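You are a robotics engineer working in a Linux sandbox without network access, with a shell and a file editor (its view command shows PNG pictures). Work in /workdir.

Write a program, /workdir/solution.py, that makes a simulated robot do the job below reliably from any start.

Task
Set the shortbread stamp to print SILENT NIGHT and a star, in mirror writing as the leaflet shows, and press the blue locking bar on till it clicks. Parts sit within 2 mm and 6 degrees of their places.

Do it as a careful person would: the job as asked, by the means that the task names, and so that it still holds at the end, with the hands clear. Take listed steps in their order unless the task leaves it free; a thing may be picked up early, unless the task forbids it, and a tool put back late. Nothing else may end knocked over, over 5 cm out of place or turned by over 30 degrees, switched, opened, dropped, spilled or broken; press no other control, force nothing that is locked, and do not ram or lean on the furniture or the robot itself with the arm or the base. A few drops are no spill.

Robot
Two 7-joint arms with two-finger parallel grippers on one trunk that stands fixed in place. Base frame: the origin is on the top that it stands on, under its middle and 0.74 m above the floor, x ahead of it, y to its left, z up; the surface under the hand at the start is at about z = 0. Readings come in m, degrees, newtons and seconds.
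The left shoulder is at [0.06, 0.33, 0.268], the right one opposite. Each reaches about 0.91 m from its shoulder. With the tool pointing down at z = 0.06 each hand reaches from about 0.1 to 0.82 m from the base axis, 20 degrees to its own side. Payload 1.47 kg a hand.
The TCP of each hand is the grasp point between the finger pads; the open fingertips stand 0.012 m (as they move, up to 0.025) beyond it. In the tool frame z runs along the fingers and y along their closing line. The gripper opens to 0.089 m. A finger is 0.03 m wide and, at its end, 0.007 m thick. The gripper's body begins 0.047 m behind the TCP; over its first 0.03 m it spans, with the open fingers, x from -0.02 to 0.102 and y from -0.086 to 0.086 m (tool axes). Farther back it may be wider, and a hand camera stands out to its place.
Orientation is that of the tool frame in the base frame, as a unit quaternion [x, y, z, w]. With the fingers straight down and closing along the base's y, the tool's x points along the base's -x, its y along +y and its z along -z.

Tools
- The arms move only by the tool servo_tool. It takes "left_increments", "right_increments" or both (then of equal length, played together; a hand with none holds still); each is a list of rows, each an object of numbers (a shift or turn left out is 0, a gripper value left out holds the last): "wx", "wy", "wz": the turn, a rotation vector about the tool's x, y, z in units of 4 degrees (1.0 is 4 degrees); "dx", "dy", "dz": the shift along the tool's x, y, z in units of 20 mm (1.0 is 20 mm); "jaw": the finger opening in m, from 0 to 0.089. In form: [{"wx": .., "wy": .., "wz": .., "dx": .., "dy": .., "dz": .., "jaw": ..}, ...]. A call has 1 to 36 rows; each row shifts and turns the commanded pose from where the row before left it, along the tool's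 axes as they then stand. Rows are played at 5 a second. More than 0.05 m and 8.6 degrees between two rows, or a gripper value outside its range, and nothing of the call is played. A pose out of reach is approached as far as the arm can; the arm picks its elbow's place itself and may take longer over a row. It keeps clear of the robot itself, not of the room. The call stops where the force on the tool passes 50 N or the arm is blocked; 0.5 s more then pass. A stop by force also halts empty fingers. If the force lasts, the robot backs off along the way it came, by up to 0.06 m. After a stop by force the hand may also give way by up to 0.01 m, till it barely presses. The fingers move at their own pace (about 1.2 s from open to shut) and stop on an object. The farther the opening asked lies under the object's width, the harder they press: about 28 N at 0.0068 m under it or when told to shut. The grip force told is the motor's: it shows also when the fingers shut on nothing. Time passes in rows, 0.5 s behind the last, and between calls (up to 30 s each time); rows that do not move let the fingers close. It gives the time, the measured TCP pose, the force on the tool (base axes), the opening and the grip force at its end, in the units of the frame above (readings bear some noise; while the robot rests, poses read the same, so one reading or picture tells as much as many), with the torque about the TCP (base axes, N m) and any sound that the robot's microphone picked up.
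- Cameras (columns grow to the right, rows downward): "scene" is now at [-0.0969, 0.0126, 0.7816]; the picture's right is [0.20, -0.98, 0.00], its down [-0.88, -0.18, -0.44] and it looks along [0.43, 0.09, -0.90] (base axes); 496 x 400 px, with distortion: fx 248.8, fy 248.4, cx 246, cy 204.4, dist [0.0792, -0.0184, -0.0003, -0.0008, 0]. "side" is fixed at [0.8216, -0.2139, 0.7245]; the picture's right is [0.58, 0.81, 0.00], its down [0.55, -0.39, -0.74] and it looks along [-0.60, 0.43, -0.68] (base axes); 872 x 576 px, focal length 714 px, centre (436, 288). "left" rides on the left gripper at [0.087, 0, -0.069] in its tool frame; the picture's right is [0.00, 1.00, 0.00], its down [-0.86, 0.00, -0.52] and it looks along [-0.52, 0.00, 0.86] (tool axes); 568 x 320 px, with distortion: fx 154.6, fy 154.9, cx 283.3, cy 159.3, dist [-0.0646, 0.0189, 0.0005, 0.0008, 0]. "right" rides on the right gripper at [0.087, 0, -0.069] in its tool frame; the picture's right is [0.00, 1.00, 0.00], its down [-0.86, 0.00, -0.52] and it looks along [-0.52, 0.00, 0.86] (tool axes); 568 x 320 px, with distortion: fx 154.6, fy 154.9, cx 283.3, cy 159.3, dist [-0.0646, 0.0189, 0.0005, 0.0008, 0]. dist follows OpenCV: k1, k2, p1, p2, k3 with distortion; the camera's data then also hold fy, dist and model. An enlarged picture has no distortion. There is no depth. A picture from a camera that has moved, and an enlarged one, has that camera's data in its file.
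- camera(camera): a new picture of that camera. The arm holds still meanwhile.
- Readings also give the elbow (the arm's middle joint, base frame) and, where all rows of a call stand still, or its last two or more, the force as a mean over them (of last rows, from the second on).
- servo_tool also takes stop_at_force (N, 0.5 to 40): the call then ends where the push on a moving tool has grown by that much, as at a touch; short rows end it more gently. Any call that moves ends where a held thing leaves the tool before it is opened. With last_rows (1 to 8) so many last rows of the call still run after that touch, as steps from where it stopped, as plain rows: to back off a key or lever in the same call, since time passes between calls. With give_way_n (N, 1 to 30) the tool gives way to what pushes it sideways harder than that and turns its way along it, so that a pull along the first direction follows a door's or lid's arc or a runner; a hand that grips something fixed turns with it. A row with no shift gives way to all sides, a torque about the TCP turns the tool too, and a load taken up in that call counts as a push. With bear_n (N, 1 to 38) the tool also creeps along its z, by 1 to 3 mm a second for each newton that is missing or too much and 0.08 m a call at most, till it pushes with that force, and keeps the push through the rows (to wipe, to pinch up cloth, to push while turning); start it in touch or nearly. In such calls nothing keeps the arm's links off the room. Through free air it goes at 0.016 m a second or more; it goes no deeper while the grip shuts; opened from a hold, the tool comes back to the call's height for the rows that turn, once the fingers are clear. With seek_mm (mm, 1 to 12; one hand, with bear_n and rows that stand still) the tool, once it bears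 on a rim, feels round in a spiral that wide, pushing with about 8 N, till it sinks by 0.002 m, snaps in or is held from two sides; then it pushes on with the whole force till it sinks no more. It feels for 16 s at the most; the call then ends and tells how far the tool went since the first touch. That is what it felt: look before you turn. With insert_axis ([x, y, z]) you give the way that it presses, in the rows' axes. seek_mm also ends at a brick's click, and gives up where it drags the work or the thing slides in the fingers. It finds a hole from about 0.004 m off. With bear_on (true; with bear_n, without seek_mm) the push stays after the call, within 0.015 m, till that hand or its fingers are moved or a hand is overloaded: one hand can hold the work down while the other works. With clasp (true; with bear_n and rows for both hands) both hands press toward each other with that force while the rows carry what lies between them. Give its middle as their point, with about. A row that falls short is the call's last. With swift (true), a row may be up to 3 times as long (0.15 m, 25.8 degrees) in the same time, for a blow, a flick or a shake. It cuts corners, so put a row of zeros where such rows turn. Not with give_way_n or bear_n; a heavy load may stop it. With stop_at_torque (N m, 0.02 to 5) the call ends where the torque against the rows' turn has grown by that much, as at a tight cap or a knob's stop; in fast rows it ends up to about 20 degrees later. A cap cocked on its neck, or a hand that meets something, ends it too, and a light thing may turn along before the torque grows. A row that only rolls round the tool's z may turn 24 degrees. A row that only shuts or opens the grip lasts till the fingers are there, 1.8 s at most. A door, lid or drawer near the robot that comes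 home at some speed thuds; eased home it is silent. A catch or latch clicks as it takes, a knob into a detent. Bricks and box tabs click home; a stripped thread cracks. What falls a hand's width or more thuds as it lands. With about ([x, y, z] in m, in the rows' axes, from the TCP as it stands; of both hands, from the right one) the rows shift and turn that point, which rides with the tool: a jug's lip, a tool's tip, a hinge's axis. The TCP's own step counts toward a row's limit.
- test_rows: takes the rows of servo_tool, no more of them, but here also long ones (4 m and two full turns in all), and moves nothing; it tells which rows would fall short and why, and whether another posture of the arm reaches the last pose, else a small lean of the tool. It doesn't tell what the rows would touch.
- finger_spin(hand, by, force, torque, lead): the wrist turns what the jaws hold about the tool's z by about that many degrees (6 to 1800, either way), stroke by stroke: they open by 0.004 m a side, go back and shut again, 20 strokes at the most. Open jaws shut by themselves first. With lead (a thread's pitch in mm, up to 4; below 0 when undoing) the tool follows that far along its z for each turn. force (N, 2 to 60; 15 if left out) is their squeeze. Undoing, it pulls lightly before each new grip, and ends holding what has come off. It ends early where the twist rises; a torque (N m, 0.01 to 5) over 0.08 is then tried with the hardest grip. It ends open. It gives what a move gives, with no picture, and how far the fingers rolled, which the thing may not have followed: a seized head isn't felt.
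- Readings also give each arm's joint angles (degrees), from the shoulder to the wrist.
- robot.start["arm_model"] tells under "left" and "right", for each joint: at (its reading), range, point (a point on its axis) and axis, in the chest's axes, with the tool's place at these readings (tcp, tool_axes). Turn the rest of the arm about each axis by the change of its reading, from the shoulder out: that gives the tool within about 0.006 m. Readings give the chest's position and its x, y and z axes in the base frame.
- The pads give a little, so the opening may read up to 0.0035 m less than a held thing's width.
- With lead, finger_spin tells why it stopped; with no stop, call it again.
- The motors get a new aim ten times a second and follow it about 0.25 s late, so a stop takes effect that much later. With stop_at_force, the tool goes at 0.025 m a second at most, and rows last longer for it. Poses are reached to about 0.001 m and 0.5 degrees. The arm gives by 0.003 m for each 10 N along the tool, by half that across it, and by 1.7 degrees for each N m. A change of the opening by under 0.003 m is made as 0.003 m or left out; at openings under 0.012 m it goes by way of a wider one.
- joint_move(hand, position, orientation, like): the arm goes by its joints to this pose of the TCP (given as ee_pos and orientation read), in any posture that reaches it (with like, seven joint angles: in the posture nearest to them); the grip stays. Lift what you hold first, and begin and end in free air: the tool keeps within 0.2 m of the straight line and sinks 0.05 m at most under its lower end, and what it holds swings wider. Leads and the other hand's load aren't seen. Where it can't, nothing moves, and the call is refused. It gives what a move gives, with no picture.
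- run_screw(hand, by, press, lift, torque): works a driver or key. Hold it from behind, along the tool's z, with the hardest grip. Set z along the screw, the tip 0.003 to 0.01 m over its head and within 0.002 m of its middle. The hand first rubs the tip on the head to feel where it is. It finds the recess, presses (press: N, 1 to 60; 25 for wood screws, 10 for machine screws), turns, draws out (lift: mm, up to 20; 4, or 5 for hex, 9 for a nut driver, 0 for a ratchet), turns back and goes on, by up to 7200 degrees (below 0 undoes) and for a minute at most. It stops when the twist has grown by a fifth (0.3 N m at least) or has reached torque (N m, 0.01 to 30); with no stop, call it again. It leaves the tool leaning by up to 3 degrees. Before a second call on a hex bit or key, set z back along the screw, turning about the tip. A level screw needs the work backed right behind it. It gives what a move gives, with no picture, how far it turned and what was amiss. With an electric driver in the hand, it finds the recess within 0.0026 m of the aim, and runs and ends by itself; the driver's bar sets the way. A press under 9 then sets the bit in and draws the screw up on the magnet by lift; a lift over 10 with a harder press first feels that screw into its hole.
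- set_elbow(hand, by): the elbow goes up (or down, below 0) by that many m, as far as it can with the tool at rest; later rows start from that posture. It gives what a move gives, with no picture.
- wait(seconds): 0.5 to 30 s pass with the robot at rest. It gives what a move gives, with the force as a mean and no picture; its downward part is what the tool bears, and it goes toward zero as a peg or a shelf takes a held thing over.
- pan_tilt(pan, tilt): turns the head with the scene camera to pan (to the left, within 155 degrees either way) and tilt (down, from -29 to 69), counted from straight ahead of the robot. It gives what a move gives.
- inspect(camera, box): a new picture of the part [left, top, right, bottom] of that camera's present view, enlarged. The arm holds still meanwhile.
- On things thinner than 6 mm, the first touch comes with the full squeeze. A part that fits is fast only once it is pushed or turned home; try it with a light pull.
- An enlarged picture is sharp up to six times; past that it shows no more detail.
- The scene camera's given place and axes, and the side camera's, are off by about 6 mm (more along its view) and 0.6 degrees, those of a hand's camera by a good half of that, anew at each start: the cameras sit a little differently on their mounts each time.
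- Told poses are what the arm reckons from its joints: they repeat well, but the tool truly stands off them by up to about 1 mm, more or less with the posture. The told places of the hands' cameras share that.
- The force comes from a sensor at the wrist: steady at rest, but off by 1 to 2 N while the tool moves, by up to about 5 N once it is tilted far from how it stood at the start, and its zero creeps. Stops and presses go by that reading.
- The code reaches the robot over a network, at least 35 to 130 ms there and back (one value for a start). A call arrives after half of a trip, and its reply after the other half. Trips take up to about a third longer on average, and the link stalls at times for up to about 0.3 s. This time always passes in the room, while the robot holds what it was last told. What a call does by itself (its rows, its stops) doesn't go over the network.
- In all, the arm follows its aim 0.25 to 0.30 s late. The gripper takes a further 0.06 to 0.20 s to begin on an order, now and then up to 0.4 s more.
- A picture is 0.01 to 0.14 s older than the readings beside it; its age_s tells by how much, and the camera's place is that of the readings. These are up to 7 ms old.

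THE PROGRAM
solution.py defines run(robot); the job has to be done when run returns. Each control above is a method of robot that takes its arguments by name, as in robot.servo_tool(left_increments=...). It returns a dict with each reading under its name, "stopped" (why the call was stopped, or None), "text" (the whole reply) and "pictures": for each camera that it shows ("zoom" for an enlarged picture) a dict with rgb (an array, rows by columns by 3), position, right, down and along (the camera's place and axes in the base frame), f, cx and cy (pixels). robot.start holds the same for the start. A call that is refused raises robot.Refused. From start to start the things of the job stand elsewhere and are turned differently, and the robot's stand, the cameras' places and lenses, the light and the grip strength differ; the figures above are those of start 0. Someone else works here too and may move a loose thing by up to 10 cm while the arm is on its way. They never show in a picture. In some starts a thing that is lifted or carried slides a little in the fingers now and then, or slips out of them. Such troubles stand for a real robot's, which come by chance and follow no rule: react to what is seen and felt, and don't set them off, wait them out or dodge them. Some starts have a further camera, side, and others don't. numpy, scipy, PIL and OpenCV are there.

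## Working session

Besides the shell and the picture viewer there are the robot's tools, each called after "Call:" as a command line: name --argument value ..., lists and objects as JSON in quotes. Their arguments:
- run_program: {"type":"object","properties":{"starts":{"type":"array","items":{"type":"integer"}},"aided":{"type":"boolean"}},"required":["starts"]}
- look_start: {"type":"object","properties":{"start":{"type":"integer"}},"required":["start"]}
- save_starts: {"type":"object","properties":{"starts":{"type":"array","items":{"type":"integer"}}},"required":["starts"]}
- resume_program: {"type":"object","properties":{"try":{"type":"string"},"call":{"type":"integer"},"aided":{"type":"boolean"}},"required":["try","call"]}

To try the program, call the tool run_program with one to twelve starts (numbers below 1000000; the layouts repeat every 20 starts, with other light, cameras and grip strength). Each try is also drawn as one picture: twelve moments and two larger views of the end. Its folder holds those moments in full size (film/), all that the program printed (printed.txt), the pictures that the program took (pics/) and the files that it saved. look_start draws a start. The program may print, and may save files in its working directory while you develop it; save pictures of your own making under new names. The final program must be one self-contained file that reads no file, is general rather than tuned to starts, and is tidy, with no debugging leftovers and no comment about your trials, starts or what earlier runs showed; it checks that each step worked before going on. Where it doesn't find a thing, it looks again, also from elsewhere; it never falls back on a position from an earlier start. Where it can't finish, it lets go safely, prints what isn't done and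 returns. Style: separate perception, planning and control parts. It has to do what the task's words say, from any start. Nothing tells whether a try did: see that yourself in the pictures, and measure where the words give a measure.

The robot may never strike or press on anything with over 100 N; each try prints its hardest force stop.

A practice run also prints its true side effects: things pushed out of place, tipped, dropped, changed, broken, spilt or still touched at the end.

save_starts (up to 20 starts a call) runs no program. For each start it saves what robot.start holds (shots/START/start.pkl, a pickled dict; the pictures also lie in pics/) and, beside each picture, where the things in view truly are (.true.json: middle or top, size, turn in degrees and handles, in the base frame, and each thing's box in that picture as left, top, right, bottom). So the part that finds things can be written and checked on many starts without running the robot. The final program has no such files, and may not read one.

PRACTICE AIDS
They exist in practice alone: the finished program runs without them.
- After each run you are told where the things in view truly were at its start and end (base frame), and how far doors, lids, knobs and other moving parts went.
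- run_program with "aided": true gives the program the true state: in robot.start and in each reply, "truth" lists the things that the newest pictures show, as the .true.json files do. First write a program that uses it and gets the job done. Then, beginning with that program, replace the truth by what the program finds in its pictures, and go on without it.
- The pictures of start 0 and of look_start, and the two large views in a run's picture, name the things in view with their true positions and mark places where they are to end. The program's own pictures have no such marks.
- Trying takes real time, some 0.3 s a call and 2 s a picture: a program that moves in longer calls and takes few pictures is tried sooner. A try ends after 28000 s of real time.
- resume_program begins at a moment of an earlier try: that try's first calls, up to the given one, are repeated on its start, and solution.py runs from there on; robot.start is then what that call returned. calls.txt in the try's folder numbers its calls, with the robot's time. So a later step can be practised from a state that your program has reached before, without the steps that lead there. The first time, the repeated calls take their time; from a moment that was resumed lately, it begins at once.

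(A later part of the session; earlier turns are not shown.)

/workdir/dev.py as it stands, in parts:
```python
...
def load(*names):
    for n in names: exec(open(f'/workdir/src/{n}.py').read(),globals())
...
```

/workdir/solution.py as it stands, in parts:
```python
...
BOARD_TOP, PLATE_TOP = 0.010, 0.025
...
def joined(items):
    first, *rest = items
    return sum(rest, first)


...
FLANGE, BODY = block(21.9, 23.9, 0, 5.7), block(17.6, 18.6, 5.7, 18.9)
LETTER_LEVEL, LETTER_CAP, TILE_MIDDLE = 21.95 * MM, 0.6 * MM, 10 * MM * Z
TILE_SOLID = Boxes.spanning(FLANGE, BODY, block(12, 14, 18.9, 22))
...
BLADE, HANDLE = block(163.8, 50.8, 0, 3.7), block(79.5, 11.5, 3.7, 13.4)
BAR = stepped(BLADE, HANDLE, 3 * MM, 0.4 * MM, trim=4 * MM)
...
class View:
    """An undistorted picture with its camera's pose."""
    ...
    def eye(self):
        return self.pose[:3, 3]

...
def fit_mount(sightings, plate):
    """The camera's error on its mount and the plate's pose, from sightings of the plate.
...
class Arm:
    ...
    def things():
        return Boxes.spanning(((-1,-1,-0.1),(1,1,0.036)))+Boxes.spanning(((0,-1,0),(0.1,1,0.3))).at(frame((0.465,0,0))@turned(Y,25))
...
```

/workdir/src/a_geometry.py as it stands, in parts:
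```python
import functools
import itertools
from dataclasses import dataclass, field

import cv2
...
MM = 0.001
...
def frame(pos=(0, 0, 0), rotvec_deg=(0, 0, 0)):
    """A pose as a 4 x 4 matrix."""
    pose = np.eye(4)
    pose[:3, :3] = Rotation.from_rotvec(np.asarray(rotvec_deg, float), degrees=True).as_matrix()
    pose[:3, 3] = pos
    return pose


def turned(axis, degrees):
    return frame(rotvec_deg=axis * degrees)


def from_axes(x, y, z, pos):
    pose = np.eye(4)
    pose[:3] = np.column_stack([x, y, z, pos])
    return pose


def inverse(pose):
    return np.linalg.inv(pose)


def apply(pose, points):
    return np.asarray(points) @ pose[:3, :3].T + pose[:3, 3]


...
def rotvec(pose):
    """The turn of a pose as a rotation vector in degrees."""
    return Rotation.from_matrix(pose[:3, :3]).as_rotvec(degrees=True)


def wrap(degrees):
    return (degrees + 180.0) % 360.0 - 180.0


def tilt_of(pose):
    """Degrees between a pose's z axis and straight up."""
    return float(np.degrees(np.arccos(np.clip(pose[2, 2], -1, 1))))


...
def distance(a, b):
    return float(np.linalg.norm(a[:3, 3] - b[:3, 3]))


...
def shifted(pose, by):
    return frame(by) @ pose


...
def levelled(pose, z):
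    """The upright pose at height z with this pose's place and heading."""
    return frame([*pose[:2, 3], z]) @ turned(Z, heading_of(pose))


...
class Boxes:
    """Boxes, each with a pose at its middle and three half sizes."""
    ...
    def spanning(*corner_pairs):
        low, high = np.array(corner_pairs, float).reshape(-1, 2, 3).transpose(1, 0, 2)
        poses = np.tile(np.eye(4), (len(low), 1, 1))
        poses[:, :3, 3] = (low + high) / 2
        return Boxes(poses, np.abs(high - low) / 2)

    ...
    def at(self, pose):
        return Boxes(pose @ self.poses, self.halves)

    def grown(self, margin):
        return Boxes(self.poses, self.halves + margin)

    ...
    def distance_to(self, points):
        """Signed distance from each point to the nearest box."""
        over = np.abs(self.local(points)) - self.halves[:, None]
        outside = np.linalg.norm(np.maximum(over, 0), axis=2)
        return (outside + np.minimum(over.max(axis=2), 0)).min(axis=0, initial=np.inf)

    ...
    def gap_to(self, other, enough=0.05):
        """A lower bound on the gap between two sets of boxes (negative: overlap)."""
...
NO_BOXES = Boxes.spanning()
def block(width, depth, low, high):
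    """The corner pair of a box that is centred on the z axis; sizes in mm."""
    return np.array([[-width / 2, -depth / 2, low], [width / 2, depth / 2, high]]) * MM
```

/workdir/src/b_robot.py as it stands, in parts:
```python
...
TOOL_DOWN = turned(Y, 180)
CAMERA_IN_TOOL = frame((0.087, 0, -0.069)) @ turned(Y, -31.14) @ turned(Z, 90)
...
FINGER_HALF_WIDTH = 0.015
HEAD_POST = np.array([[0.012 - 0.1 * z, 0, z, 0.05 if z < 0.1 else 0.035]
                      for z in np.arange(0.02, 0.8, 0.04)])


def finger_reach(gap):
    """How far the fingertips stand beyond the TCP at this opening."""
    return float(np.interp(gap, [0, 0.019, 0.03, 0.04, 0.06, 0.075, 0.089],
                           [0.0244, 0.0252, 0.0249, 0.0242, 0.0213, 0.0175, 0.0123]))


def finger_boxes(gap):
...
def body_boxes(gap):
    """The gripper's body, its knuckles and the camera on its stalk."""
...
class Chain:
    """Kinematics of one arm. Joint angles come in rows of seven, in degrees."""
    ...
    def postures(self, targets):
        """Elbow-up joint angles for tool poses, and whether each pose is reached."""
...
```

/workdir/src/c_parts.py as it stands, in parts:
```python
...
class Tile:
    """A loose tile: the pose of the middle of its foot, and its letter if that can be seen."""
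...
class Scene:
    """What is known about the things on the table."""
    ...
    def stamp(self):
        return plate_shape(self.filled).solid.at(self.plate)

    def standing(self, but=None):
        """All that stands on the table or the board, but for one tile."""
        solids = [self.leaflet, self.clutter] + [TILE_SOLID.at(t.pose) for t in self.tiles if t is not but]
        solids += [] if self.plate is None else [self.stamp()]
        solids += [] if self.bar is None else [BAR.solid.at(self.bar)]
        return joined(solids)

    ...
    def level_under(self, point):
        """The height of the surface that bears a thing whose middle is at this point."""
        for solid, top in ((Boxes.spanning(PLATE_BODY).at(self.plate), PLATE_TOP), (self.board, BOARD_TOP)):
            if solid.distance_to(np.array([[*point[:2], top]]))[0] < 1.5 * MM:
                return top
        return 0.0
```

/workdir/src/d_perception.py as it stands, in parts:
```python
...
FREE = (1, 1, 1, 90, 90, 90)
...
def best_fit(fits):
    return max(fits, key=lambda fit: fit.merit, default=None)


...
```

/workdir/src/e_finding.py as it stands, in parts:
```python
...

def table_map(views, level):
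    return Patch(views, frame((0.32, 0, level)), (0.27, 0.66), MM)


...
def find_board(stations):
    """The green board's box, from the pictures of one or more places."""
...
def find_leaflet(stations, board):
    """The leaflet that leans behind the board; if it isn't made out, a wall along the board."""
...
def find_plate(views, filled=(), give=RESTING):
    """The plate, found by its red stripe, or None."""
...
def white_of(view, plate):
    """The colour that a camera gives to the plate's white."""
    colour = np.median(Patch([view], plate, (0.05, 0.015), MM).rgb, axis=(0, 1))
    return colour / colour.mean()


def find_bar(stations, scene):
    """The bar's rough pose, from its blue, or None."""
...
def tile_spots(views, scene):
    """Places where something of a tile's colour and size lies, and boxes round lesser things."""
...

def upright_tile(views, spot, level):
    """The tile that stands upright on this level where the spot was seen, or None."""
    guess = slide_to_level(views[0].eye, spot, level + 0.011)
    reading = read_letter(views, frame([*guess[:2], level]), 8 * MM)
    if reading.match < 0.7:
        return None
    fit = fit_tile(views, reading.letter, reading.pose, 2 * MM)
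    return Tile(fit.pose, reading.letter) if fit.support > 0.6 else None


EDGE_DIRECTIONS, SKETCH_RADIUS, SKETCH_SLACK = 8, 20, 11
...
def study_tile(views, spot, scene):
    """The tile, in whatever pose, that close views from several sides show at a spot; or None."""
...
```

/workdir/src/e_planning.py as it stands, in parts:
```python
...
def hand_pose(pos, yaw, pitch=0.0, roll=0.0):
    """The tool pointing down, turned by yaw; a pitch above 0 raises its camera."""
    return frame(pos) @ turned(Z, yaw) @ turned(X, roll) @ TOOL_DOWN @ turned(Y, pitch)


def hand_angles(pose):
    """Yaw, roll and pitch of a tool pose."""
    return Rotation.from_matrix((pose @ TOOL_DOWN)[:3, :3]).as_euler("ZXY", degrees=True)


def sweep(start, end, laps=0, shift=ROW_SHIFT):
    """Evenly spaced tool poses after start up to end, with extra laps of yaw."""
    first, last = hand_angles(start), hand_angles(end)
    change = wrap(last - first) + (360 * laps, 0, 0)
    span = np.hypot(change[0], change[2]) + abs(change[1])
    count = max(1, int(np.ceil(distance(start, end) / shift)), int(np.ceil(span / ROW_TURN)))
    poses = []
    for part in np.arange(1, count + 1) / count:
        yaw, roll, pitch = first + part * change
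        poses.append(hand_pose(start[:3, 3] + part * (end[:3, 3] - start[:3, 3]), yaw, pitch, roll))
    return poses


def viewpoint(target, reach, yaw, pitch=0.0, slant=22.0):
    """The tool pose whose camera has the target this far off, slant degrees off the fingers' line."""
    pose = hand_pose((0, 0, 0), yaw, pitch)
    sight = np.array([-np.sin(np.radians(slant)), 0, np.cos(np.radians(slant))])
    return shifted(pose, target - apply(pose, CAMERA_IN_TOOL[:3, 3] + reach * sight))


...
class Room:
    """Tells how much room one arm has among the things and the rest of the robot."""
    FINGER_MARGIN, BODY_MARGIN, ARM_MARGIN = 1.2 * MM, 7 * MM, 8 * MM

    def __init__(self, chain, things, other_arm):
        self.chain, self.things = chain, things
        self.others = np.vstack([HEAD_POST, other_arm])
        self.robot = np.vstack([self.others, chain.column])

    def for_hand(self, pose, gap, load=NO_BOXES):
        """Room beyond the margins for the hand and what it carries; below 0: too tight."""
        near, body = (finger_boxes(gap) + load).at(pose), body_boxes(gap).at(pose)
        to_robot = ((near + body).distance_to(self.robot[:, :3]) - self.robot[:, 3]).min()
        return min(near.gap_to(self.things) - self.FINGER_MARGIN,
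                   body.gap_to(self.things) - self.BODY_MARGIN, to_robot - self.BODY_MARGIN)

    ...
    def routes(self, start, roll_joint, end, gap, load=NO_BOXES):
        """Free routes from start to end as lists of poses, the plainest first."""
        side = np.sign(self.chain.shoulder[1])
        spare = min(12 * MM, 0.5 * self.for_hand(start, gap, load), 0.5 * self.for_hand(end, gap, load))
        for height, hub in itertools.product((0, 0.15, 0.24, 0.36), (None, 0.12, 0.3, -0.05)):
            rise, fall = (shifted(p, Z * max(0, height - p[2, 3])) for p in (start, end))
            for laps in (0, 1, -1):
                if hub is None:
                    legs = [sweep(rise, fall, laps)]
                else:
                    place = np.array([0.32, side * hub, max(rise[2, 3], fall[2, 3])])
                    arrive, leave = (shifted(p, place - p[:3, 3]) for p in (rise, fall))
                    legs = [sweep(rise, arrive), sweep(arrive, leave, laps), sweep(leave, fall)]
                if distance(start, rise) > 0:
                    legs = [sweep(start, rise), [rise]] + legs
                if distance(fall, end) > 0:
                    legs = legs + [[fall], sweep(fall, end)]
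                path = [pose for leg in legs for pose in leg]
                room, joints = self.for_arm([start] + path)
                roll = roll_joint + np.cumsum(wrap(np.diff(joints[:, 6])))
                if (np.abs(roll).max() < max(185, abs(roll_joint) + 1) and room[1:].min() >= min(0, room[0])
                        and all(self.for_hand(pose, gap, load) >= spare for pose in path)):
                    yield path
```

```bash
cd /workdir && git mv src/e_planning.py src/f_planning.py 2>/dev/null || mv src/e_planning.py src/f_planning.py
cat > src/f_planning.py <<'EOF'


# =============================================================================
# Planning: room to move, routes and viewpoints
# =============================================================================

ROW_SHIFT, ROW_TURN = 0.04, 8.0
TRAVEL_HEIGHT = 0.056
BELOW_TRAVEL = Boxes.spanning(((-1, -1, -0.1), (1, 1, 0.044)))


def hand_pose(pos, yaw, pitch=0.0, roll=0.0):
    """The tool pointing down, turned by yaw; a pitch above 0 raises its camera."""
    return frame(pos) @ turned(Z, yaw) @ turned(X, roll) @ TOOL_DOWN @ turned(Y, pitch)


def hand_angles(pose):
    """Yaw, roll and pitch of a tool pose."""
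    return Rotation.from_matrix((pose @ TOOL_DOWN)[:3, :3]).as_euler("ZXY", degrees=True)


def yaws_near(yaw, step=30):
    """Yaws all round the circle, the nearest to this one first."""
    return sorted(range(0, 360, step), key=lambda other: abs(wrap(other - yaw)))


def backed(pose, by):
    return pose @ frame(-by * Z)


def raised(pose, gap, load=NO_BOXES):
    """A tool pose, lifted till the hand and its load are high enough to travel."""
    lowest = (finger_boxes(gap) + load + body_boxes(gap).grown(6 * MM)).at(pose).lowest()
    return shifted(pose, Z * max(0, TRAVEL_HEIGHT - lowest))


def hover(pose, gap, load=NO_BOXES):
    """The tool pose from which the hand looks at its work before it goes in."""
    return raised(backed(pose, 0.03), gap, load)


def sweep(start, end, laps=0, shift=ROW_SHIFT):
    """Evenly spaced tool poses after start up to end, with extra laps of yaw."""
    first, last = hand_angles(start), hand_angles(end)
    change = wrap(last - first) + (360 * laps, 0, 0)
    span = np.hypot(change[0], change[2]) + abs(change[1])
    count = max(1, int(np.ceil(distance(start, end) / shift)), int(np.ceil(span / ROW_TURN)))
    poses = []
    for part in np.arange(1, count + 1) / count:
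        yaw, roll, pitch = first + part * change
        poses.append(hand_pose(start[:3, 3] + part * (end[:3, 3] - start[:3, 3]), yaw, pitch, roll))
    return poses


def viewpoint(target, reach, yaw, pitch=0.0, slant=28.0):
    """The tool pose whose camera has the target this far off, slant degrees off the fingers' line."""
    pose = hand_pose((0, 0, 0), yaw, pitch)
    sight = np.array([-np.sin(np.radians(slant)), 0, np.cos(np.radians(slant))])
    return shifted(pose, target - apply(pose, CAMERA_IN_TOOL[:3, 3] + reach * sight))


def close_viewpoints(target, yaws, pitches=(0, 20)):
    return (viewpoint(target, reach, yaw, pitch)
            for reach in (0.19, 0.25, 0.32) for pitch in pitches for yaw in yaws)


def overview_points(y):
    """Tool poses from which the camera looks down on the board's whole depth around this y."""
    for height, x, yaw in itertools.product((0.42, 0.36), (0.39, 0.34), (0, 25, -25)):
        yield viewpoint(np.array([x, y, 0]), height, yaw, 25, 25)


def parking_pose(side):
    return hand_pose((0.28, side * 0.53, 0.25), -side * 90)


def balls_gap(a, b):
    apart = np.linalg.norm(a[..., :, None, :3] - b[:, :3], axis=-1)
    return (apart - a[..., :, None, 3] - b[:, 3]).min(axis=(-2, -1))


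class Room:
    """Tells how much room one arm has among the things and the rest of the robot."""
    FINGER_MARGIN, BODY_MARGIN, ARM_MARGIN = 1.5 * MM, 6 * MM, 8 * MM
    WORKING_ROLL, PASSING_ROLLS = 160, (168, 190)

    def __init__(self, chain, things, other_arm):
        self.chain, self.things = chain, things
        self.others = np.vstack([HEAD_POST, other_arm])
        self.robot = np.vstack([self.others, chain.column])

    def for_hand(self, pose, gap, load=NO_BOXES):
        """Room beyond the margins for the hand and what it carries; below 0: too tight."""
        near, body = (finger_boxes(gap) + load).at(pose), body_boxes(gap).at(pose)
        to_robot = ((near + body).distance_to(self.robot[:, :3]) - self.robot[:, 3]).min()
        return min(near.gap_to(self.things) - self.FINGER_MARGIN,
                   body.gap_to(self.things) - self.BODY_MARGIN, to_robot - self.BODY_MARGIN)

    def for_arm(self, poses):
        """Room for the arm's links at each tool pose, and the wrist's roll there."""
        joints, reached = self.chain.postures(poses)
        balls = self.chain.balls(joints)
        flat = balls.reshape(-1, 4)
        to_things = (self.things.distance_to(flat[:, :3]) - flat[:, 3]).reshape(len(joints), -1)
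        room = np.minimum.reduce([to_things.min(axis=1), balls_gap(balls, self.others),
                                  balls_gap(balls[:, -5:], self.chain.column)])
        return np.where(reached, room - self.ARM_MARGIN, -1.0), joints[:, 6]

    def admits(self, poses, gap, load=NO_BOXES, spare=0.0):
        if any(self.for_hand(pose, gap, load) < spare for pose in poses):
            return False
        room, roll = self.for_arm(poses)
        return room.min() >= 0 and np.abs(roll).max() < self.WORKING_ROLL

    def lets_in(self, pose, gap):
        """Whether the hand can come down to this pose from its hover."""
        near = backed(pose, 0.018)
        return self.admits([pose, backed(pose, 0.009), near, *sweep(near, hover(pose, gap), shift=0.015)], gap)

    def routes(self, start, start_roll, end, gap, load=NO_BOXES):
        """Free routes from start to end as lists of poses, the plainest first."""
        ends = min(self.for_hand(start, gap, load), self.for_hand(end, gap, load))
        spare = min(12 * MM, 0.5 * ends, ends - 0.1 * MM)
        for most_roll in self.PASSING_ROLLS:
            for path in self._paths(start, end):
                room, roll = self.for_arm([start] + path)
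                roll = start_roll + np.cumsum(wrap(np.diff(roll)))
                if (np.abs(roll).max() < max(most_roll, abs(start_roll) + 2)
                        and room[1:].min() >= min(0, room[0] - MM)
                        and all(self.for_hand(pose, gap, load) >= spare for pose in path)):
                    yield path

    def _paths(self, start, end):
        """Ways from start to end: straight or over the top, direct or by way of a place to turn."""
        side = np.sign(self.chain.shoulder[1])
        heights = [0] + [z for z in (0.16, 0.25, 0.36) if z > min(start[2, 3], end[2, 3])]
        for hub, height, laps in itertools.product((None, 0.12, 0.3, -0.05), heights, (0, 1, -1)):
            rise, fall = (shifted(p, Z * max(0, height - p[2, 3])) for p in (start, end))
            if hub is None:
                path = sweep(rise, fall, laps)
            else:
                place = np.array([0.31, side * hub, max(rise[2, 3], fall[2, 3])])
                arrive, leave = (shifted(p, place - p[:3, 3]) for p in (rise, fall))
                path = sweep(rise, arrive) + sweep(arrive, leave, laps) + sweep(leave, fall)
            before = sweep(start, rise) + [rise] if distance(start, rise) > 0 else []
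            after = [fall] + sweep(fall, end) if distance(fall, end) > 0 else []
            yield before + path + after


# =============================================================================
# Planning: grips and moves
# =============================================================================

PITCH_RANGE, MOST_ROLL = (-33, 60), 42
STANDING_TILTS, LYING_TILT = (0, 10, 20, 30, 38), 100


@dataclass
class Grip:
    """The tool's pose in a part's axes, and the gap of the jaws on the part and on the way to it."""
    tool: np.ndarray
    width: float
    opening: float


SETTING_GRIPS = [Grip(hand_pose((0, 0, 0.033), yaw), 2 * BODY[1, 1], 0.029) for yaw in (0, 180)]
BAR_GRIPS = [Grip(hand_pose((0, 0, 0.0305), yaw), 2 * HANDLE[1, 1], 0.024) for yaw in (0, 180)]


def seats_of(seat, half_turn_alike):
    return [seat @ turned(Z, turn) for turn in ((0, 180) if half_turn_alike else (0,))]


def direct_move(room, hand, part, grips, plate, seats):
    """The grip and the seat with which one hold takes a part into the plate; or None."""
    def rolling(option):
        grip, seat = option
        roll = room.for_arm([hand, part @ grip.tool, plate @ seat @ grip.tool])[1]
        return np.abs(np.diff(roll)).sum() + 3 * np.maximum(np.abs(roll[1:]) - 120, 0).sum()

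    for grip, seat in sorted(itertools.product(grips, seats), key=rolling):
        if room.lets_in(part @ grip.tool, grip.opening) and room.lets_in(plate @ seat @ grip.tool, grip.opening):
            return grip, seat
    return None


def pad_area(tool, box, axis, margin):
    """How many square mm of a box's side a finger pad covers when it closes along this axis."""
    spans = [np.arange(low + MM / 2, high, MM) for low, high in box.T]
    spans[axis] = [0.0]
    x, _, z = apply(inverse(tool), np.stack(np.meshgrid(*spans), axis=-1).reshape(-1, 3)).T
    return int(((np.abs(x) < FINGER_HALF_WIDTH + margin) & (z < finger_reach(0.02) + margin)).sum())


def lean_cost(pitch):
    return (pitch / np.where(pitch > 0, 50, 30)) ** 2


def release_pose(grip, pitch):
    """The tool pose of this pitch that rests a held tile on the origin, or None if the hand is in the way."""
    pose = hand_pose((0, 0, 0), 0, pitch)
    tile = pose @ inverse(grip.tool)
    pose = shifted(pose, -np.append(apply(tile, TILE_MIDDLE)[:2], TILE_SOLID.at(tile).lowest()))
    free = PITCH_RANGE[0] <= pitch <= PITCH_RANGE[1] and finger_boxes(grip.opening).at(pose).lowest() > 2.5 * MM
    return pose if free else None


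@functools.cache
def turning_holds():
    """(cost, grip, release pose) for every hold on a tile's body or foot that can put it down.

    A tile that is let go with a moderate tilt rocks onto its foot. Laying it on its side is
    the costly way out when no hold can stand it up at once.
    """
    holds = []
    for axis, pitch, across, deep in itertools.product((1, 0), range(-180, 180, 15), range(-16, 17, 4), range(-6, 13, 3)):
        tool = hand_pose(TILE_MIDDLE, 90 * (1 - axis), pitch) @ frame((across * MM, 0, deep * MM - finger_reach(0.02)))
        box = FLANGE if pad_area(tool, FLANGE, axis, 1.5 * MM) else BODY
        area = pad_area(tool, box, axis, -MM)
        if area < 50:
            continue
        grips = [Grip(turned(Z, turn) @ tool, 2 * box[1, axis], 2 * box[1, axis] + 0.011) for turn in (0, 180)]
        for tilt in (*STANDING_TILTS, LYING_TILT):
            lean = pitch - np.copysign(tilt, pitch)
            release = release_pose(grips[0], lean)
            if release is not None:
                cost = 70 / min(area, 160) + min((tilt / 28) ** 2, 5) + lean_cost(lean)
                holds += [(cost, grip, release) for grip in grips]
    return holds


def free_spots(scene, tile):
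    """Places on the board for a tile, roomy and near ones first."""
    x, y = np.meshgrid(np.arange(0.18, 0.41, 0.01), np.arange(-0.55, 0.55, 0.01))
    spots = np.column_stack([x.ravel(), y.ravel(), np.full(x.size, BOARD_TOP)])
    spots = spots[scene.board.grown(np.array([-0.035, -0.035, 0.01])).distance_to(spots) < 0]
    room = scene.standing(but=tile).distance_to(spots + 8 * MM * Z)
    cost = np.linalg.norm(spots - tile.middle, axis=1) + np.abs(spots[:, 0] - 0.3) - 8 * np.minimum(room, 0.05)
    chosen = []
    for spot in spots[np.argsort(np.where(room > 0.024, cost, np.inf))[:np.count_nonzero(room > 0.024)]]:
        if all(np.linalg.norm(spot - other) > 0.035 for other in chosen):
            chosen.append(spot)
    return chosen[:8]


def turning_move(room, tile, spots):
    """The grip and the release pose that bring a tile to one of the spots, better turned; or None."""
    holds = turning_holds()
    picks = tile.pose @ np.array([grip.tool for _, grip, _ in holds])
    pitch = np.degrees(np.arctan2(picks[:, 2, 0], -picks[:, 2, 2]))
    roll = np.degrees(np.arcsin(picks[:, 2, 1]))
    costs = np.array([cost for cost, _, _ in holds]) + lean_cost(pitch) + (roll / 30) ** 2
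    possible = np.flatnonzero((pitch >= PITCH_RANGE[0]) & (pitch <= PITCH_RANGE[1]) & (np.abs(roll) < MOST_ROLL))
    for k in possible[np.argsort(costs[possible])]:
        _, grip, release = holds[k]
        if room.for_hand(picks[k], grip.opening) < 0.7 * MM or not room.lets_in(picks[k], grip.opening):
            continue
        for spot, yaw in itertools.product(spots, yaws_near(hand_angles(picks[k])[0])):
            down = frame(spot) @ turned(Z, yaw) @ release
            stood = levelled(down @ inverse(grip.tool), BOARD_TOP)
            if room.lets_in(down, grip.opening) and room.admits([stood @ g.tool for g in SETTING_GRIPS], 0.029):
                return grip, down
    return None
EOF
cat > src/g_control.py <<'EOF'


# =============================================================================
# Control: the arms
# =============================================================================

class Trouble(Exception):
    """A step did not work out."""


class Link:
    """Calls the robot and keeps its latest readings."""

    def __init__(self, robot):
        self.robot, self.readings = robot, dict(robot.start)

    def call(self, control, **arguments):
        try:
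            reply = getattr(self.robot, control)(**arguments)
        except self.robot.Refused as refusal:
            raise Trouble(f"{control} was refused: {refusal}") from refusal
        self.readings.update(reply)
        return reply

    def heard_click(self):
        return bool(re.search(r"heard:.*(snap|click)", self.readings["text"]))


def increments(start, poses):
    rows = []
    for before, after in zip([start] + poses, poses):
        step = inverse(before) @ after
        values = np.concatenate([step[:3, 3] / 0.02, rotvec(step) / 4.0])
        rows.append(dict(zip(("dx", "dy", "dz", "wx", "wy", "wz"), map(float, values))))
    return rows


@dataclass
class Load:
    """A part between the fingers: its shape, its pose in the tool's axes, and how it was taken."""
    shape: Shape
    held: np.ndarray
    grip: Grip
    origin: np.ndarray


class Arm:
    """One arm with its gripper and its hand camera."""

    def __init__(self, link, name):
        self.link, self.name = link, name
        start = link.robot.start
        chest = from_axes(*np.array(start["chest axes"], float), start["chest position"])
        self.chain = Chain(start["arm_model"][name], chest)
        self.side = np.sign(self.chain.shoulder[1])
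        self.lens = start["pictures"][name]
        self.mount_error, self.white, self.calibrated = np.eye(4), 1.0, False
        self.aim, self.load = self.pose, None

    def reading(self, key):
        return np.array(self.link.readings[f"{self.name}_{key}"], float)

    @property
    def pose(self):
        turn = Rotation.from_quat(self.reading("orientation")).as_rotvec(degrees=True)
        return frame(self.reading("ee_pos"), turn)

    @property
    def gap(self):
        return float(self.reading("finger_gap"))

    @property
    def joints(self):
        return self.reading("joint angles")

    @property
    def yaw(self):
        return hand_angles(self.aim)[0]

    @property
    def load_boxes(self):
        return self.load.shape.solid.at(self.load.held) if self.load else NO_BOXES

    @property
    def parked(self):
        return distance(self.pose, parking_pose(self.side)) < 0.01

    def balls(self, as_parked=False):
        """Balls that cover this arm and its hand, as they stand or as they would when parked."""
        pose, joints = self.pose, self.joints[None]
        if as_parked:
            pose = parking_pose(self.side)
            joints = self.chain.postures([pose])[0]
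        hand = apply(pose, [(0, 0, -0.11), (0, 0.04, -0.05), (0, -0.04, -0.05), (0, 0, -0.01), (0.09, 0, -0.08)])
        return np.vstack([self.chain.column, self.chain.balls(joints)[0],
                          np.column_stack([hand, np.full(len(hand), 0.06)])])

    def reaches(self, poses):
        """Asks the robot whether the arm can follow these poses."""
        stride = int(np.ceil(len(poses) / 35))
        rows = increments(self.aim, poses[stride - 1:-1:stride] + poses[-1:])
        return "fall short" not in self.link.call("test_rows", **{f"{self.name}_increments": rows})["text"]

    def play(self, poses, jaw=None, **options):
        """Moves through the poses, one row each; returns why it stopped early, or None."""
        for first in range(0, len(poses), 36):
            part = poses[first:first + 36]
            rows = increments(self.aim, part)
            if jaw is not None:
                rows = [dict(row, jaw=float(jaw)) for row in rows]
            stopped = self.link.call("servo_tool", **{f"{self.name}_increments": rows}, **options)["stopped"]
            if stopped or "bear_n" in options:
                self.aim = self.pose
            else:
                miss = inverse(part[-1]) @ self.pose
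                self.aim = part[-1] @ frame(miss[:3, 3] / 2, rotvec(miss) / 2)
            if stopped:
                return stopped
        return None

    def follow(self, poses, jaw=None):
        """Moves through free air and comes to rest at the last pose."""
        stopped = self.play(poses + poses[-1:], jaw)
        if stopped or distance(self.pose, poses[-1]) > 0.01:
            raise Trouble(f"the {self.name} arm did not get through: {stopped or 'it fell short'}")

    def move(self, end, shift=ROW_SHIFT, jaw=None):
        self.follow(sweep(self.aim, end, shift=shift), jaw)

    def feel_toward(self, end, shift, force):
        """Moves slowly till the end or a touch; returns how far short it stopped."""
        self.play(sweep(self.aim, end, shift=shift) + [end], stop_at_force=force)
        return distance(self.pose, end)

    def set_jaw(self, gap):
        self.play([self.aim], gap)

    def holds(self, grip):
        return abs(self.gap - grip.width) < 3.5 * MM

    def sight_lines(self, points):
        """Points of the room in the camera's picture plane at unit depth."""
        seen = apply(inverse(self.pose @ CAMERA_IN_TOOL @ self.mount_error), points)
        return seen[..., :2] / np.maximum(seen[..., 2:], 0.02)

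    def half_field(self, zoom):
        return np.array(self.lens["rgb"].shape[1::-1]) / (2 * zoom * self.lens["f"])

    def enlarge(self, middle, zoom):
        """An enlarged picture from the hand camera around a point of its picture plane."""
        lens, box = self.lens, []
        k1, k2 = lens.get("dist", (0, 0))[:2]
        middle = np.clip(middle, -self.half_field(1) + self.half_field(zoom), self.half_field(1) - self.half_field(zoom))
        for corner in (middle - self.half_field(zoom), middle + self.half_field(zoom)):
            r2 = min(corner @ corner, 3.0)
            pixel = np.array([lens["cx"], lens["cy"]]) + lens["f"] * corner * (1 + k1 * r2 + k2 * r2 ** 2)
            box += [int(round(v)) for v in np.clip(pixel, 0, lens["rgb"].shape[1::-1])]
        picture = self.link.call("inspect", camera=self.name, box=box)["pictures"]["zoom"]
        view = View(picture, self.mount_error, self.white)
        view.blockers = (finger_boxes(self.gap - MM) + self.load_boxes).at(self.pose) + ROBOT_FEET
        return view

    def snap(self, target, zoom):
        return self.enlarge(self.sight_lines(target), zoom)

    def cover(self, points, zoom):
        """Overlapping enlarged pictures that together show these points of the room."""
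        lines, half = np.clip(self.sight_lines(points), -self.half_field(1), self.half_field(1)), self.half_field(zoom)
        low, high = lines.min(axis=0), lines.max(axis=0)
        counts = np.ceil((high - low) / (1.8 * half)).astype(int)
        middles = [a + (b - a) * (np.arange(n) + 0.5) / n for a, b, n in zip(low, high, counts)]
        return [self.enlarge(np.array(middle), zoom) for middle in itertools.product(*middles)]


class Cell:
    """The two arms and what is known of the scene. One arm works while the other is parked."""

    def __init__(self, robot):
        self.link = Link(robot)
        self.arms = [Arm(self.link, name) for name in ("right", "left")]
        self.scene = Scene()

    def other(self, arm):
        return self.arms[arm is self.arms[0]]

    def arms_for(self, point):
        """Both arms, the one that is better placed for this point first."""
        return sorted(self.arms, key=lambda arm: self.effort(arm, point))

    @staticmethod
    def effort(arm, point):
        return abs(point[1] - 0.25 * arm.side) + 0.25 * arm.parked

    def room(self, arm, things):
        return Room(arm.chain, things, self.other(arm).balls(as_parked=True))

    def _go(self, arm, goals, jaw):
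        room = Room(arm.chain, BELOW_TRAVEL + self.scene.standing(), self.other(arm).balls())
        gap = max(arm.gap, jaw or 0)
        for goal in goals:
            if room.admits([goal], gap, arm.load_boxes):
                routes = room.routes(arm.aim, arm.joints[6], goal, gap, arm.load_boxes)
                for path in itertools.islice(routes, 4):
                    if arm.reaches(path):
                        arm.follow(path, jaw)
                        return True
        return False

    def park(self, arm):
        return arm.parked or self._go(arm, [parking_pose(arm.side)], SETTING_GRIPS[0].opening)

    def park_both(self):
        first, second = self.arms
        return all([self.park(first) or self.park(second) and self.park(first), self.park(second)])

    def travel(self, arm, goals, jaw=None):
        """Takes the arm to the first of these tool poses that it can get to; says whether it could."""
        self.park(self.other(arm))
        return self._go(arm, goals, jaw)
EOF
cat > src/h_looking.py <<'EOF'


# =============================================================================
# Control: looking round
# =============================================================================

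class Scout:
    """Moves the hand cameras about and keeps the scene up to date."""

    def __init__(self, cell):
        self.cell, self.scene = cell, cell.scene

    def search_plate(self, arm):
        for y in (0.0, 0.2, -0.2):
            if self.cell.travel(arm, overview_points(y * arm.side)):
                fit = find_plate(arm.cover(work_area(y * arm.side), 2.2), self.scene.filled)
                if fit:
                    self.scene.plate = fit.pose
                    return
        raise Trouble("the stamp plate was not found")

    def calibrate(self, arm):
        """Learns how the hand camera sits and which colour cast it has, from four views of the plate."""
        middle, sightings = self.scene.plate[:3, 3], []
        for yaw, pitch in ((0, 15), (-90, 0), (180, 20), (90, -5)):
            goals = [viewpoint(middle, 0.24, yaw * arm.side + turn, pitch, 15) for turn in (0, 20, -20, 40, -40)]
            if self.cell.travel(arm, goals):
                view = arm.snap(middle, 2.2)
                fit = find_plate([view], self.scene.filled, FREE)
                if fit:
                    sightings.append((view.told, inverse(view.pose) @ fit.pose))
                    white = white_of(view, fit.pose)
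        if len(sightings) >= 3:
            error, plate, spread = fit_mount(sightings, self.scene.plate)
            if spread < 0.8 * MM:
                arm.mount_error, arm.white, arm.calibrated, self.scene.plate = error, white, True, plate
                return
        self.scene.plate = None
        raise Trouble(f"the {arm.name} camera could not be set by the plate")

    def overview(self, arm):
        """Pictures of this arm's half of the board, from one place."""
        middle = self.scene.board.poses[0] if len(self.scene.board.poses) else self.scene.plate
        y = middle[1, 3] + 0.2 * arm.side + self.rng_offset
        if not self.cell.travel(arm, overview_points(y)):
            raise Trouble(f"the {arm.name} arm found no place to look from")
        return arm.cover(work_area(y), 3.6)

    rng_offset = 0.0

    def survey(self):
        """Finds everything on the table anew."""
        scene, stations = self.scene, []
        for arm in sorted(self.cell.arms, key=lambda arm: arm.parked):
            if scene.plate is None:
                self.search_plate(arm)
            if not arm.calibrated:
                self.calibrate(arm)
            stations.append(self.overview(arm))
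        board = find_board(stations)
        plate = best_fit(filter(None, (find_plate(views, scene.filled) for views in stations)))
        if board is None or plate is None:
            raise Trouble("the board or the plate was not found")
        scene.board, scene.leaflet, scene.plate = board, find_leaflet(stations, board), plate.pose
        scene.bar = find_bar(stations, scene)
        scene.tiles, doubtful, scene.clutter = find_tiles(stations, scene)
        for spot in sorted(doubtful, key=lambda spot: self.cell.effort(arm, spot)):
            self.examine(spot)

    def close_up(self, arm, spot, goals):
        if not self.cell.travel(arm, goals):
            return []
        view = arm.snap(spot, 5)
        view.blockers += self.scene.board
        return [view]

    def examine(self, spot):
        """Takes close looks at a spot and adds the tile that is there to the scene."""
        for arm in self.cell.arms_for(spot):
            views = self.close_up(arm, spot, close_viewpoints(spot, yaws_near(arm.yaw)))
            if views:
                break
        else:
            return
        tile = upright_tile(views, spot, self.scene.level_under(spot), 0.75)
        if tile is None:
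            aside = [arm.yaw + turn for turn in (100, -100, 130, -130, 70, -70, 180)]
            views += self.close_up(arm, spot, close_viewpoints(spot, aside))
            tile = study_tile(views, spot, self.scene)
        if tile is None:
            self.scene.clutter += Boxes.spanning(block(24, 24, -12, 12) + spot)
        elif all(distance(tile.pose, other.pose) > 0.012 for other in self.scene.tiles):
            self.scene.tiles.append(tile)
EOF
python3 - <<'EOF'
import re
p='/workdir/src/a_geometry.py'; s=open(p).read()
s=s.replace("import itertools\n","import itertools\nimport re\n"); open(p,'w').write(s)
p='/workdir/src/b_robot.py'; s=open(p).read()
s=s.replace('''                      for z in np.arange(0.02, 0.8, 0.04)])
''','''                      for z in np.arange(0.02, 0.8, 0.04)])
ROBOT_FEET = Boxes.spanning(block(100, 100, 0, 50) + 0.01 * X,
                            *[block(124, 124, 0, 15) + (0.06, y, 0) for y in (-0.33, 0.33)])
'''); open(p,'w').write(s)
p='/workdir/src/e_finding.py'; s=open(p).read()
s=s.replace('''def table_map(views, level):''','''def work_area(y):
    """The corners of the part of the table that is looked over from a place at this y."""
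    return np.array([(x, y + aside, 0) for x in (0.08, 0.54) for aside in (-0.3, 0.3)])


def table_map(views, level):''')
s=s.replace('''def upright_tile(views, spot, level):''','''def upright_tile(views, spot, level, least_support):''')
s=s.replace('''    return Tile(fit.pose, reading.letter) if fit.support > 0.6 else None

''','''    return Tile(fit.pose, reading.letter) if fit.support > least_support else None


def find_tiles(stations, scene):
    """The tiles that plainly stand on the board, the spots that need a closer look, and clutter."""
    found = [(spot, views) for views in stations for spot in tile_spots(views, scene)[0]]
    clutter = joined([tile_spots(views, scene)[1] for views in stations])
    inner = scene.board.grown(np.array([-0.012, -0.012, 0.05]))
    others = joined([scene.stamp()] + ([] if scene.bar is None else [BAR.solid.at(scene.bar)]))
    tiles, doubtful = [], []
    for spot, views in sorted(found, key=lambda item: np.linalg.norm(item[0] - item[1][0].eye)):
        if any(np.linalg.norm(spot - place) < 0.015 for place in [t.middle for t in tiles] + doubtful):
            continue
        in_the_open = inner.distance_to(spot[None])[0] < 0 and others.distance_to(spot[None])[0] > 0.014
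        tile = upright_tile(views, spot, BOARD_TOP, 0.6) if in_the_open else None
        if tile:
            tiles.append(tile)
        else:
            doubtful.append(spot)
    return tiles, doubtful, clutter

''')
open(p,'w').write(s)
EOF
cat > build.py <<'EOF'
import sys,glob
mods=sorted(glob.glob('/workdir/src/[a-z]_*.py'))
src=''.join(open(m).read() for m in mods)
for extra in sys.argv[1:]: src+='\n\n'+open(extra).read()
open('/workdir/solution.py','w').write(src)
compile(src,'solution.py','exec'); print(len(src.splitlines()),'lines')
EOF
cat > rec.py <<'EOF'
import pickle, time, traceback
np.set_printoptions(precision=3, suppress=True, linewidth=200)
class Recorder:
    def __init__(s, robot):
        s._r = robot; s.start = robot.start; s.Refused = robot.Refused
        s._f = open('rec.pk', 'wb'); pickle.dump(dict(robot.start), s._f)
    def __getattr__(s, name):
        def call(**a):
            try: r = getattr(s._r, name)(**a)
            except s.Refused as e:
                pickle.dump((name, a, str(e)), s._f); raise
            pickle.dump((name, a, dict(r)), s._f); s._f.flush(); return r
        return call
_plain_run = run
def run(robot):
    t = time.time(); rec = Recorder(robot)
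    try: _plain_run(rec)
    except Exception: print(traceback.format_exc()[-900:])
    print('wall %.0f cpu %.0f' % (time.time() - t, time.process_time()))
EOF
cat > exp3.py <<'EOF'
def run(robot):
    cell=Cell(robot); scout=Scout(cell); cell.park_both(); scout.survey(); s=cell.scene
    print(''.join(sorted(t.letter or '?' for t in s.tiles)), [(t.letter,round(tilt_of(t.pose))) for t in s.tiles if not t.upright], 'bar',s.bar is not None, 'clutter',len(s.clutter.poses))
EOF
python3 build.py exp3.py rec.py && python3 - <<'EOF'
import time
exec(open('/workdir/solution.py').read())
t=time.time(); h=turning_holds(); print(len(h),time.time()-t)
EOF
```

```text
1690 lines
2958 1.1693134307861328
```

Call:
run_program --starts '[9,17,0,5]'

```text
start 9: the program ran to its end; ended at 77 s after 56 calls; force stops 0; side effects: none; picture: runs/010_start9/film.png
truly, at the start (base frame, m): stamp plate middle [0.222, -0.072, 0.024], turned -159.0 degrees; letter s tile middle [0.279, -0.39, 0.021], turned 134.0 degrees; letter i tile middle [0.255, 0.088, 0.021], turned 49.0 degrees; letter l tile middle [0.149, 0.188, 0.015], turned 83.0 degrees; letter e tile middle [0.395, 0.113, 0.021], turned 88.0 degrees; letter n tile middle [0.197, -0.336, 0.021], turned 168.0 degrees; letter t tile middle [0.365, 0.06, 0.021], turned -21.0 degrees; letter n tile middle [0.443, -0.271, 0.021], turned -51.0 degrees; letter i tile middle [0.139, 0.135, 0.011], turned -104.0 degrees; letter g tile middle [0.294, -0.253, 0.021], turned -18.0 degrees; letter h tile middle [0.278, 0.241, 0.021], turned -126.0 degrees; letter t tile middle [0.332, 0.237, 0.021], turned 94.0 degrees; star tile middle [0.194, -0.428, 0.011], turned 170.0 degrees; locking bar middle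 [0.4, -0.05, 0.025], turned -90.0 degrees; shortbread stamp leaflet middle [0.57, -0.05, 0.133], turned -90.0 degrees; sweet bun middle [0.857, 0.009, 0.286]
truly, at the end (base frame, m): stamp plate middle [0.222, -0.072, 0.024], turned -159.0 degrees; letter s tile middle [0.279, -0.39, 0.021], turned 134.0 degrees; letter i tile middle [0.255, 0.088, 0.021], turned 49.0 degrees; letter l tile middle [0.149, 0.188, 0.015], turned 83.0 degrees; letter e tile middle [0.395, 0.113, 0.021], turned 88.0 degrees; letter n tile middle [0.197, -0.336, 0.021], turned 168.0 degrees; letter t tile middle [0.365, 0.06, 0.021], turned -21.0 degrees; letter n tile middle [0.443, -0.271, 0.021], turned -51.0 degrees; letter i tile middle [0.139, 0.135, 0.011], turned -104.0 degrees; letter g tile middle [0.294, -0.253, 0.021], turned -18.0 degrees; letter h tile middle [0.278, 0.241, 0.021], turned -126.0 degrees; letter t tile middle [0.332, 0.237, 0.021], turned 94.0 degrees; star tile middle [0.194, -0.428, 0.011], turned 170.0 degrees; locking bar middle [0.4, -0.05, 0.025], turned -90.0 degrees; green work board middle [0.305, -0.05, 0.009], turned -90.0 degrees; letter o tile middle [0.272, -0.19, 0.021], turned -172.0 degrees
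Traceback (most recent call last):
  File "solution.py", line 1688, in run
    try: _plain_run(rec)
         ~~~~~~~~~~^^^^^
  File "solution.py", line 1668, in run
    cell=Cell(robot); scout=Scout(cell); cell.park_both(); scout.survey(); s=cell.scene
                                                           ~~~~~~~~~~~~^^
  File "solution.py", line 1629, in survey
    self.calibrate(arm)
    ~~~~~~~~~~~~~~^^^^^
  File "solution.py", line 1610, in calibrate
    raise Trouble(f"the {arm.name} camera could not be set by the plate")
<run_path>.Trouble: the left camera could not be set by the plate

wall 105 cpu 4

start 17: the program ran to its end; ended at 46 s after 28 calls; force stops 0; side effects: none; picture: runs/010_start17/film.png
truly, at the start (base frame, m): stamp plate middle [0.252, 0.002, 0.024], turned 3.0 degrees; letter s tile middle [0.227, -0.159, 0.021], turned 24.0 degrees; letter i tile middle [0.415, 0.255, 0.021], turned 93.0 degrees; letter l tile middle [0.278, 0.132, 0.021], turned -115.0 degrees; letter e tile middle [0.471, 0.146, 0.011], turned -94.0 degrees; letter n tile middle [0.349, -0.326, 0.021], turned -175.0 degrees; letter t tile middle [0.407, 0.162, 0.021], turned -163.0 degrees; letter n tile middle [0.29, -0.345, 0.021], turned 68.0 degrees; letter i tile middle [0.364, 0.271, 0.021], turned 81.0 degrees; letter g tile middle [0.436, -0.155, 0.021], turned -135.0 degrees; letter h tile middle [0.251, 0.311, 0.021], turned -133.0 degrees; letter t tile middle [0.234, 0.153, 0.021], turned 98.0 degrees; star tile middle [0.203, -0.291, 0.021], turned 87.0 degrees; locking bar middle [0.4, 0.0, 0.025], turned -90.0 degrees; shortbread stamp leaflet middle [0.578, 0.026, 0.133], turned -91.0 degrees; letter j tile middle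 [0.334, -0.14, 0.021], turned -175.0 degrees
truly, at the end (base frame, m): stamp plate middle [0.252, 0.002, 0.024], turned 3.0 degrees; letter s tile middle [0.227, -0.159, 0.021], turned 24.0 degrees; letter i tile middle [0.415, 0.255, 0.021], turned 93.0 degrees; letter l tile middle [0.278, 0.132, 0.021], turned -115.0 degrees; letter e tile middle [0.471, 0.146, 0.011], turned -94.0 degrees; letter n tile middle [0.349, -0.326, 0.021], turned -175.0 degrees; letter t tile middle [0.407, 0.162, 0.021], turned -163.0 degrees; letter n tile middle [0.29, -0.345, 0.021], turned 68.0 degrees; letter i tile middle [0.364, 0.271, 0.021], turned 81.0 degrees; letter g tile middle [0.436, -0.155, 0.021], turned -135.0 degrees; letter h tile middle [0.251, 0.311, 0.021], turned -133.0 degrees; letter t tile middle [0.234, 0.153, 0.021], turned 98.0 degrees; star tile middle [0.203, -0.291, 0.021], turned 87.0 degrees; locking bar middle [0.4, 0.0, 0.025], turned -90.0 degrees; green work board middle [0.305, 0.0, 0.009], turned -90.0 degrees; letter o tile middle [0.272, -0.14, 0.021], turned -172.0 degrees
Traceback (most recent call last):
  File "solution.py", line 1688, in run
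    try: _plain_run(rec)
         ~~~~~~~~~~^^^^^
  File "solution.py", line 1668, in run
    cell=Cell(robot); scout=Scout(cell); cell.park_both(); scout.survey(); s=cell.scene
                                                           ~~~~~~~~~~~~^^
  File "solution.py", line 1629, in survey
    self.calibrate(arm)
    ~~~~~~~~~~~~~~^^^^^
  File "solution.py", line 1610, in calibrate
    raise Trouble(f"the {arm.name} camera could not be set by the plate")
<run_path>.Trouble: the right camera could not be set by the plate

wall 65 cpu 3

start 0: the program ran to its end; ended at 38 s after 26 calls; force stops 0; side effects: none; picture: runs/010_start0/film.png
truly, at the start (base frame, m): stamp plate middle [0.232, 0.161, 0.024], turned 29.0 degrees; letter s tile middle [0.155, -0.12, 0.017], turned 133.0 degrees; letter i tile middle [0.404, 0.394, 0.021], turned -97.0 degrees; letter l tile middle [0.288, 0.468, 0.021], turned -179.0 degrees; letter e tile middle [0.358, 0.314, 0.021], turned -42.0 degrees; letter n tile middle [0.226, -0.024, 0.021], turned 26.0 degrees; letter t tile middle [0.406, 0.268, 0.021], turned -159.0 degrees; letter n tile middle [0.304, -0.223, 0.01], turned 99.0 degrees; letter i tile middle [0.17, 0.422, 0.021], turned 64.0 degrees; letter g tile middle [0.415, -0.06, 0.021], turned 81.0 degrees; letter h tile middle [0.271, 0.324, 0.021], turned -120.0 degrees; letter t tile middle [0.352, 0.425, 0.021], turned -86.0 degrees; star tile middle [0.203, -0.168, 0.021], turned -25.0 degrees; locking bar middle [0.4, 0.15, 0.025], turned -90.0 degrees; shortbread stamp leaflet middle [0.564, 0.128, 0.133], turned -91.0 degrees; letter j tile middle [0.334, 0.01, 0.021], turned -175.0 degrees
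truly, at the end (base frame, m): stamp plate middle [0.232, 0.161, 0.024], turned 29.0 degrees; letter s tile middle [0.155, -0.12, 0.017], turned 133.0 degrees; letter i tile middle [0.404, 0.394, 0.021], turned -97.0 degrees; letter l tile middle [0.288, 0.468, 0.021], turned -179.0 degrees; letter e tile middle [0.358, 0.314, 0.021], turned -42.0 degrees; letter n tile middle [0.226, -0.024, 0.021], turned 26.0 degrees; letter t tile middle [0.406, 0.268, 0.021], turned -159.0 degrees; letter n tile middle [0.304, -0.223, 0.01], turned 99.0 degrees; letter i tile middle [0.17, 0.422, 0.021], turned 64.0 degrees; letter g tile middle [0.415, -0.06, 0.021], turned 81.0 degrees; letter h tile middle [0.271, 0.324, 0.021], turned -120.0 degrees; letter t tile middle [0.352, 0.425, 0.021], turned -86.0 degrees; star tile middle [0.203, -0.168, 0.021], turned -25.0 degrees; locking bar middle [0.4, 0.15, 0.025], turned -90.0 degrees; green work board middle [0.305, 0.15, 0.009], turned -90.0 degrees; letter o tile middle [0.272, 0.01, 0.021], turned -172.0 degrees
Traceback (most recent call last):
  File "solution.py", line 1688, in run
    try: _plain_run(rec)
         ~~~~~~~~~~^^^^^
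  File "solution.py", line 1668, in run
    cell=Cell(robot); scout=Scout(cell); cell.park_both(); scout.survey(); s=cell.scene
                                                           ~~~~~~~~~~~~^^
  File "solution.py", line 1629, in survey
    self.calibrate(arm)
    ~~~~~~~~~~~~~~^^^^^
  File "solution.py", line 1610, in calibrate
    raise Trouble(f"the {arm.name} camera could not be set by the plate")
<run_path>.Trouble: the right camera could not be set by the plate

wall 55 cpu 2

start 5: the program ran to its end; ended at 144 s after 99 calls; force stops 0; side effects: none; picture: runs/010_start5/film.png
truly, at the start (base frame, m): stamp plate middle [0.266, 0.006, 0.024], turned -90.0 degrees; letter s tile middle [0.344, -0.285, 0.021], turned 105.0 degrees; letter i tile middle [0.34, 0.271, 0.021], turned -26.0 degrees; letter l tile middle [0.15, 0.183, 0.015], turned 65.0 degrees; letter e tile middle [0.411, 0.17, 0.021], turned -47.0 degrees; letter n tile middle [0.337, -0.227, 0.021], turned 54.0 degrees; letter t tile middle [0.417, 0.107, 0.021], turned 50.0 degrees; letter n tile middle [0.373, -0.339, 0.021], turned 87.0 degrees; letter i tile middle [0.276, 0.31, 0.021], turned 111.0 degrees; letter g tile middle [0.348, -0.176, 0.021], turned -67.0 degrees; letter h tile middle [0.156, 0.223, 0.017], turned 45.0 degrees; letter t tile middle [0.384, 0.247, 0.021], turned -161.0 degrees; star tile middle [0.199, -0.298, 0.021], turned 37.0 degrees; locking bar middle [0.413, -0.063, 0.023], turned -81.0 degrees; shortbread stamp leaflet middle [0.579, -0.024, 0.133], turned -91.0 degrees; green work board middle [0.306, 0.006, 0.009], turned -90.0 degrees
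truly, at the end (base frame, m): stamp plate middle [0.266, 0.006, 0.024], turned -90.0 degrees; letter s tile middle [0.344, -0.285, 0.021], turned 105.0 degrees; letter i tile middle [0.34, 0.271, 0.021], turned -26.0 degrees; letter l tile middle [0.15, 0.183, 0.015], turned 65.0 degrees; letter e tile middle [0.411, 0.17, 0.021], turned -47.0 degrees; letter n tile middle [0.337, -0.227, 0.021], turned 54.0 degrees; letter t tile middle [0.417, 0.107, 0.021], turned 50.0 degrees; letter n tile middle [0.373, -0.339, 0.021], turned 87.0 degrees; letter i tile middle [0.276, 0.31, 0.021], turned 111.0 degrees; letter g tile middle [0.348, -0.176, 0.021], turned -67.0 degrees; letter h tile middle [0.156, 0.223, 0.017], turned 45.0 degrees; letter t tile middle [0.384, 0.247, 0.021], turned -161.0 degrees; star tile middle [0.199, -0.298, 0.021], turned 37.0 degrees; locking bar middle [0.413, -0.063, 0.023], turned -81.0 degrees; letter y tile middle [0.273, -0.25, 0.021], turned -10.0 degrees; letter j tile middle [0.335, -0.134, 0.021], turned -175.0 degrees
*EGHIIJLNNOSTTY [('H', 30), ('L', 30)] bar True clutter 4
wall 188 cpu 21
```

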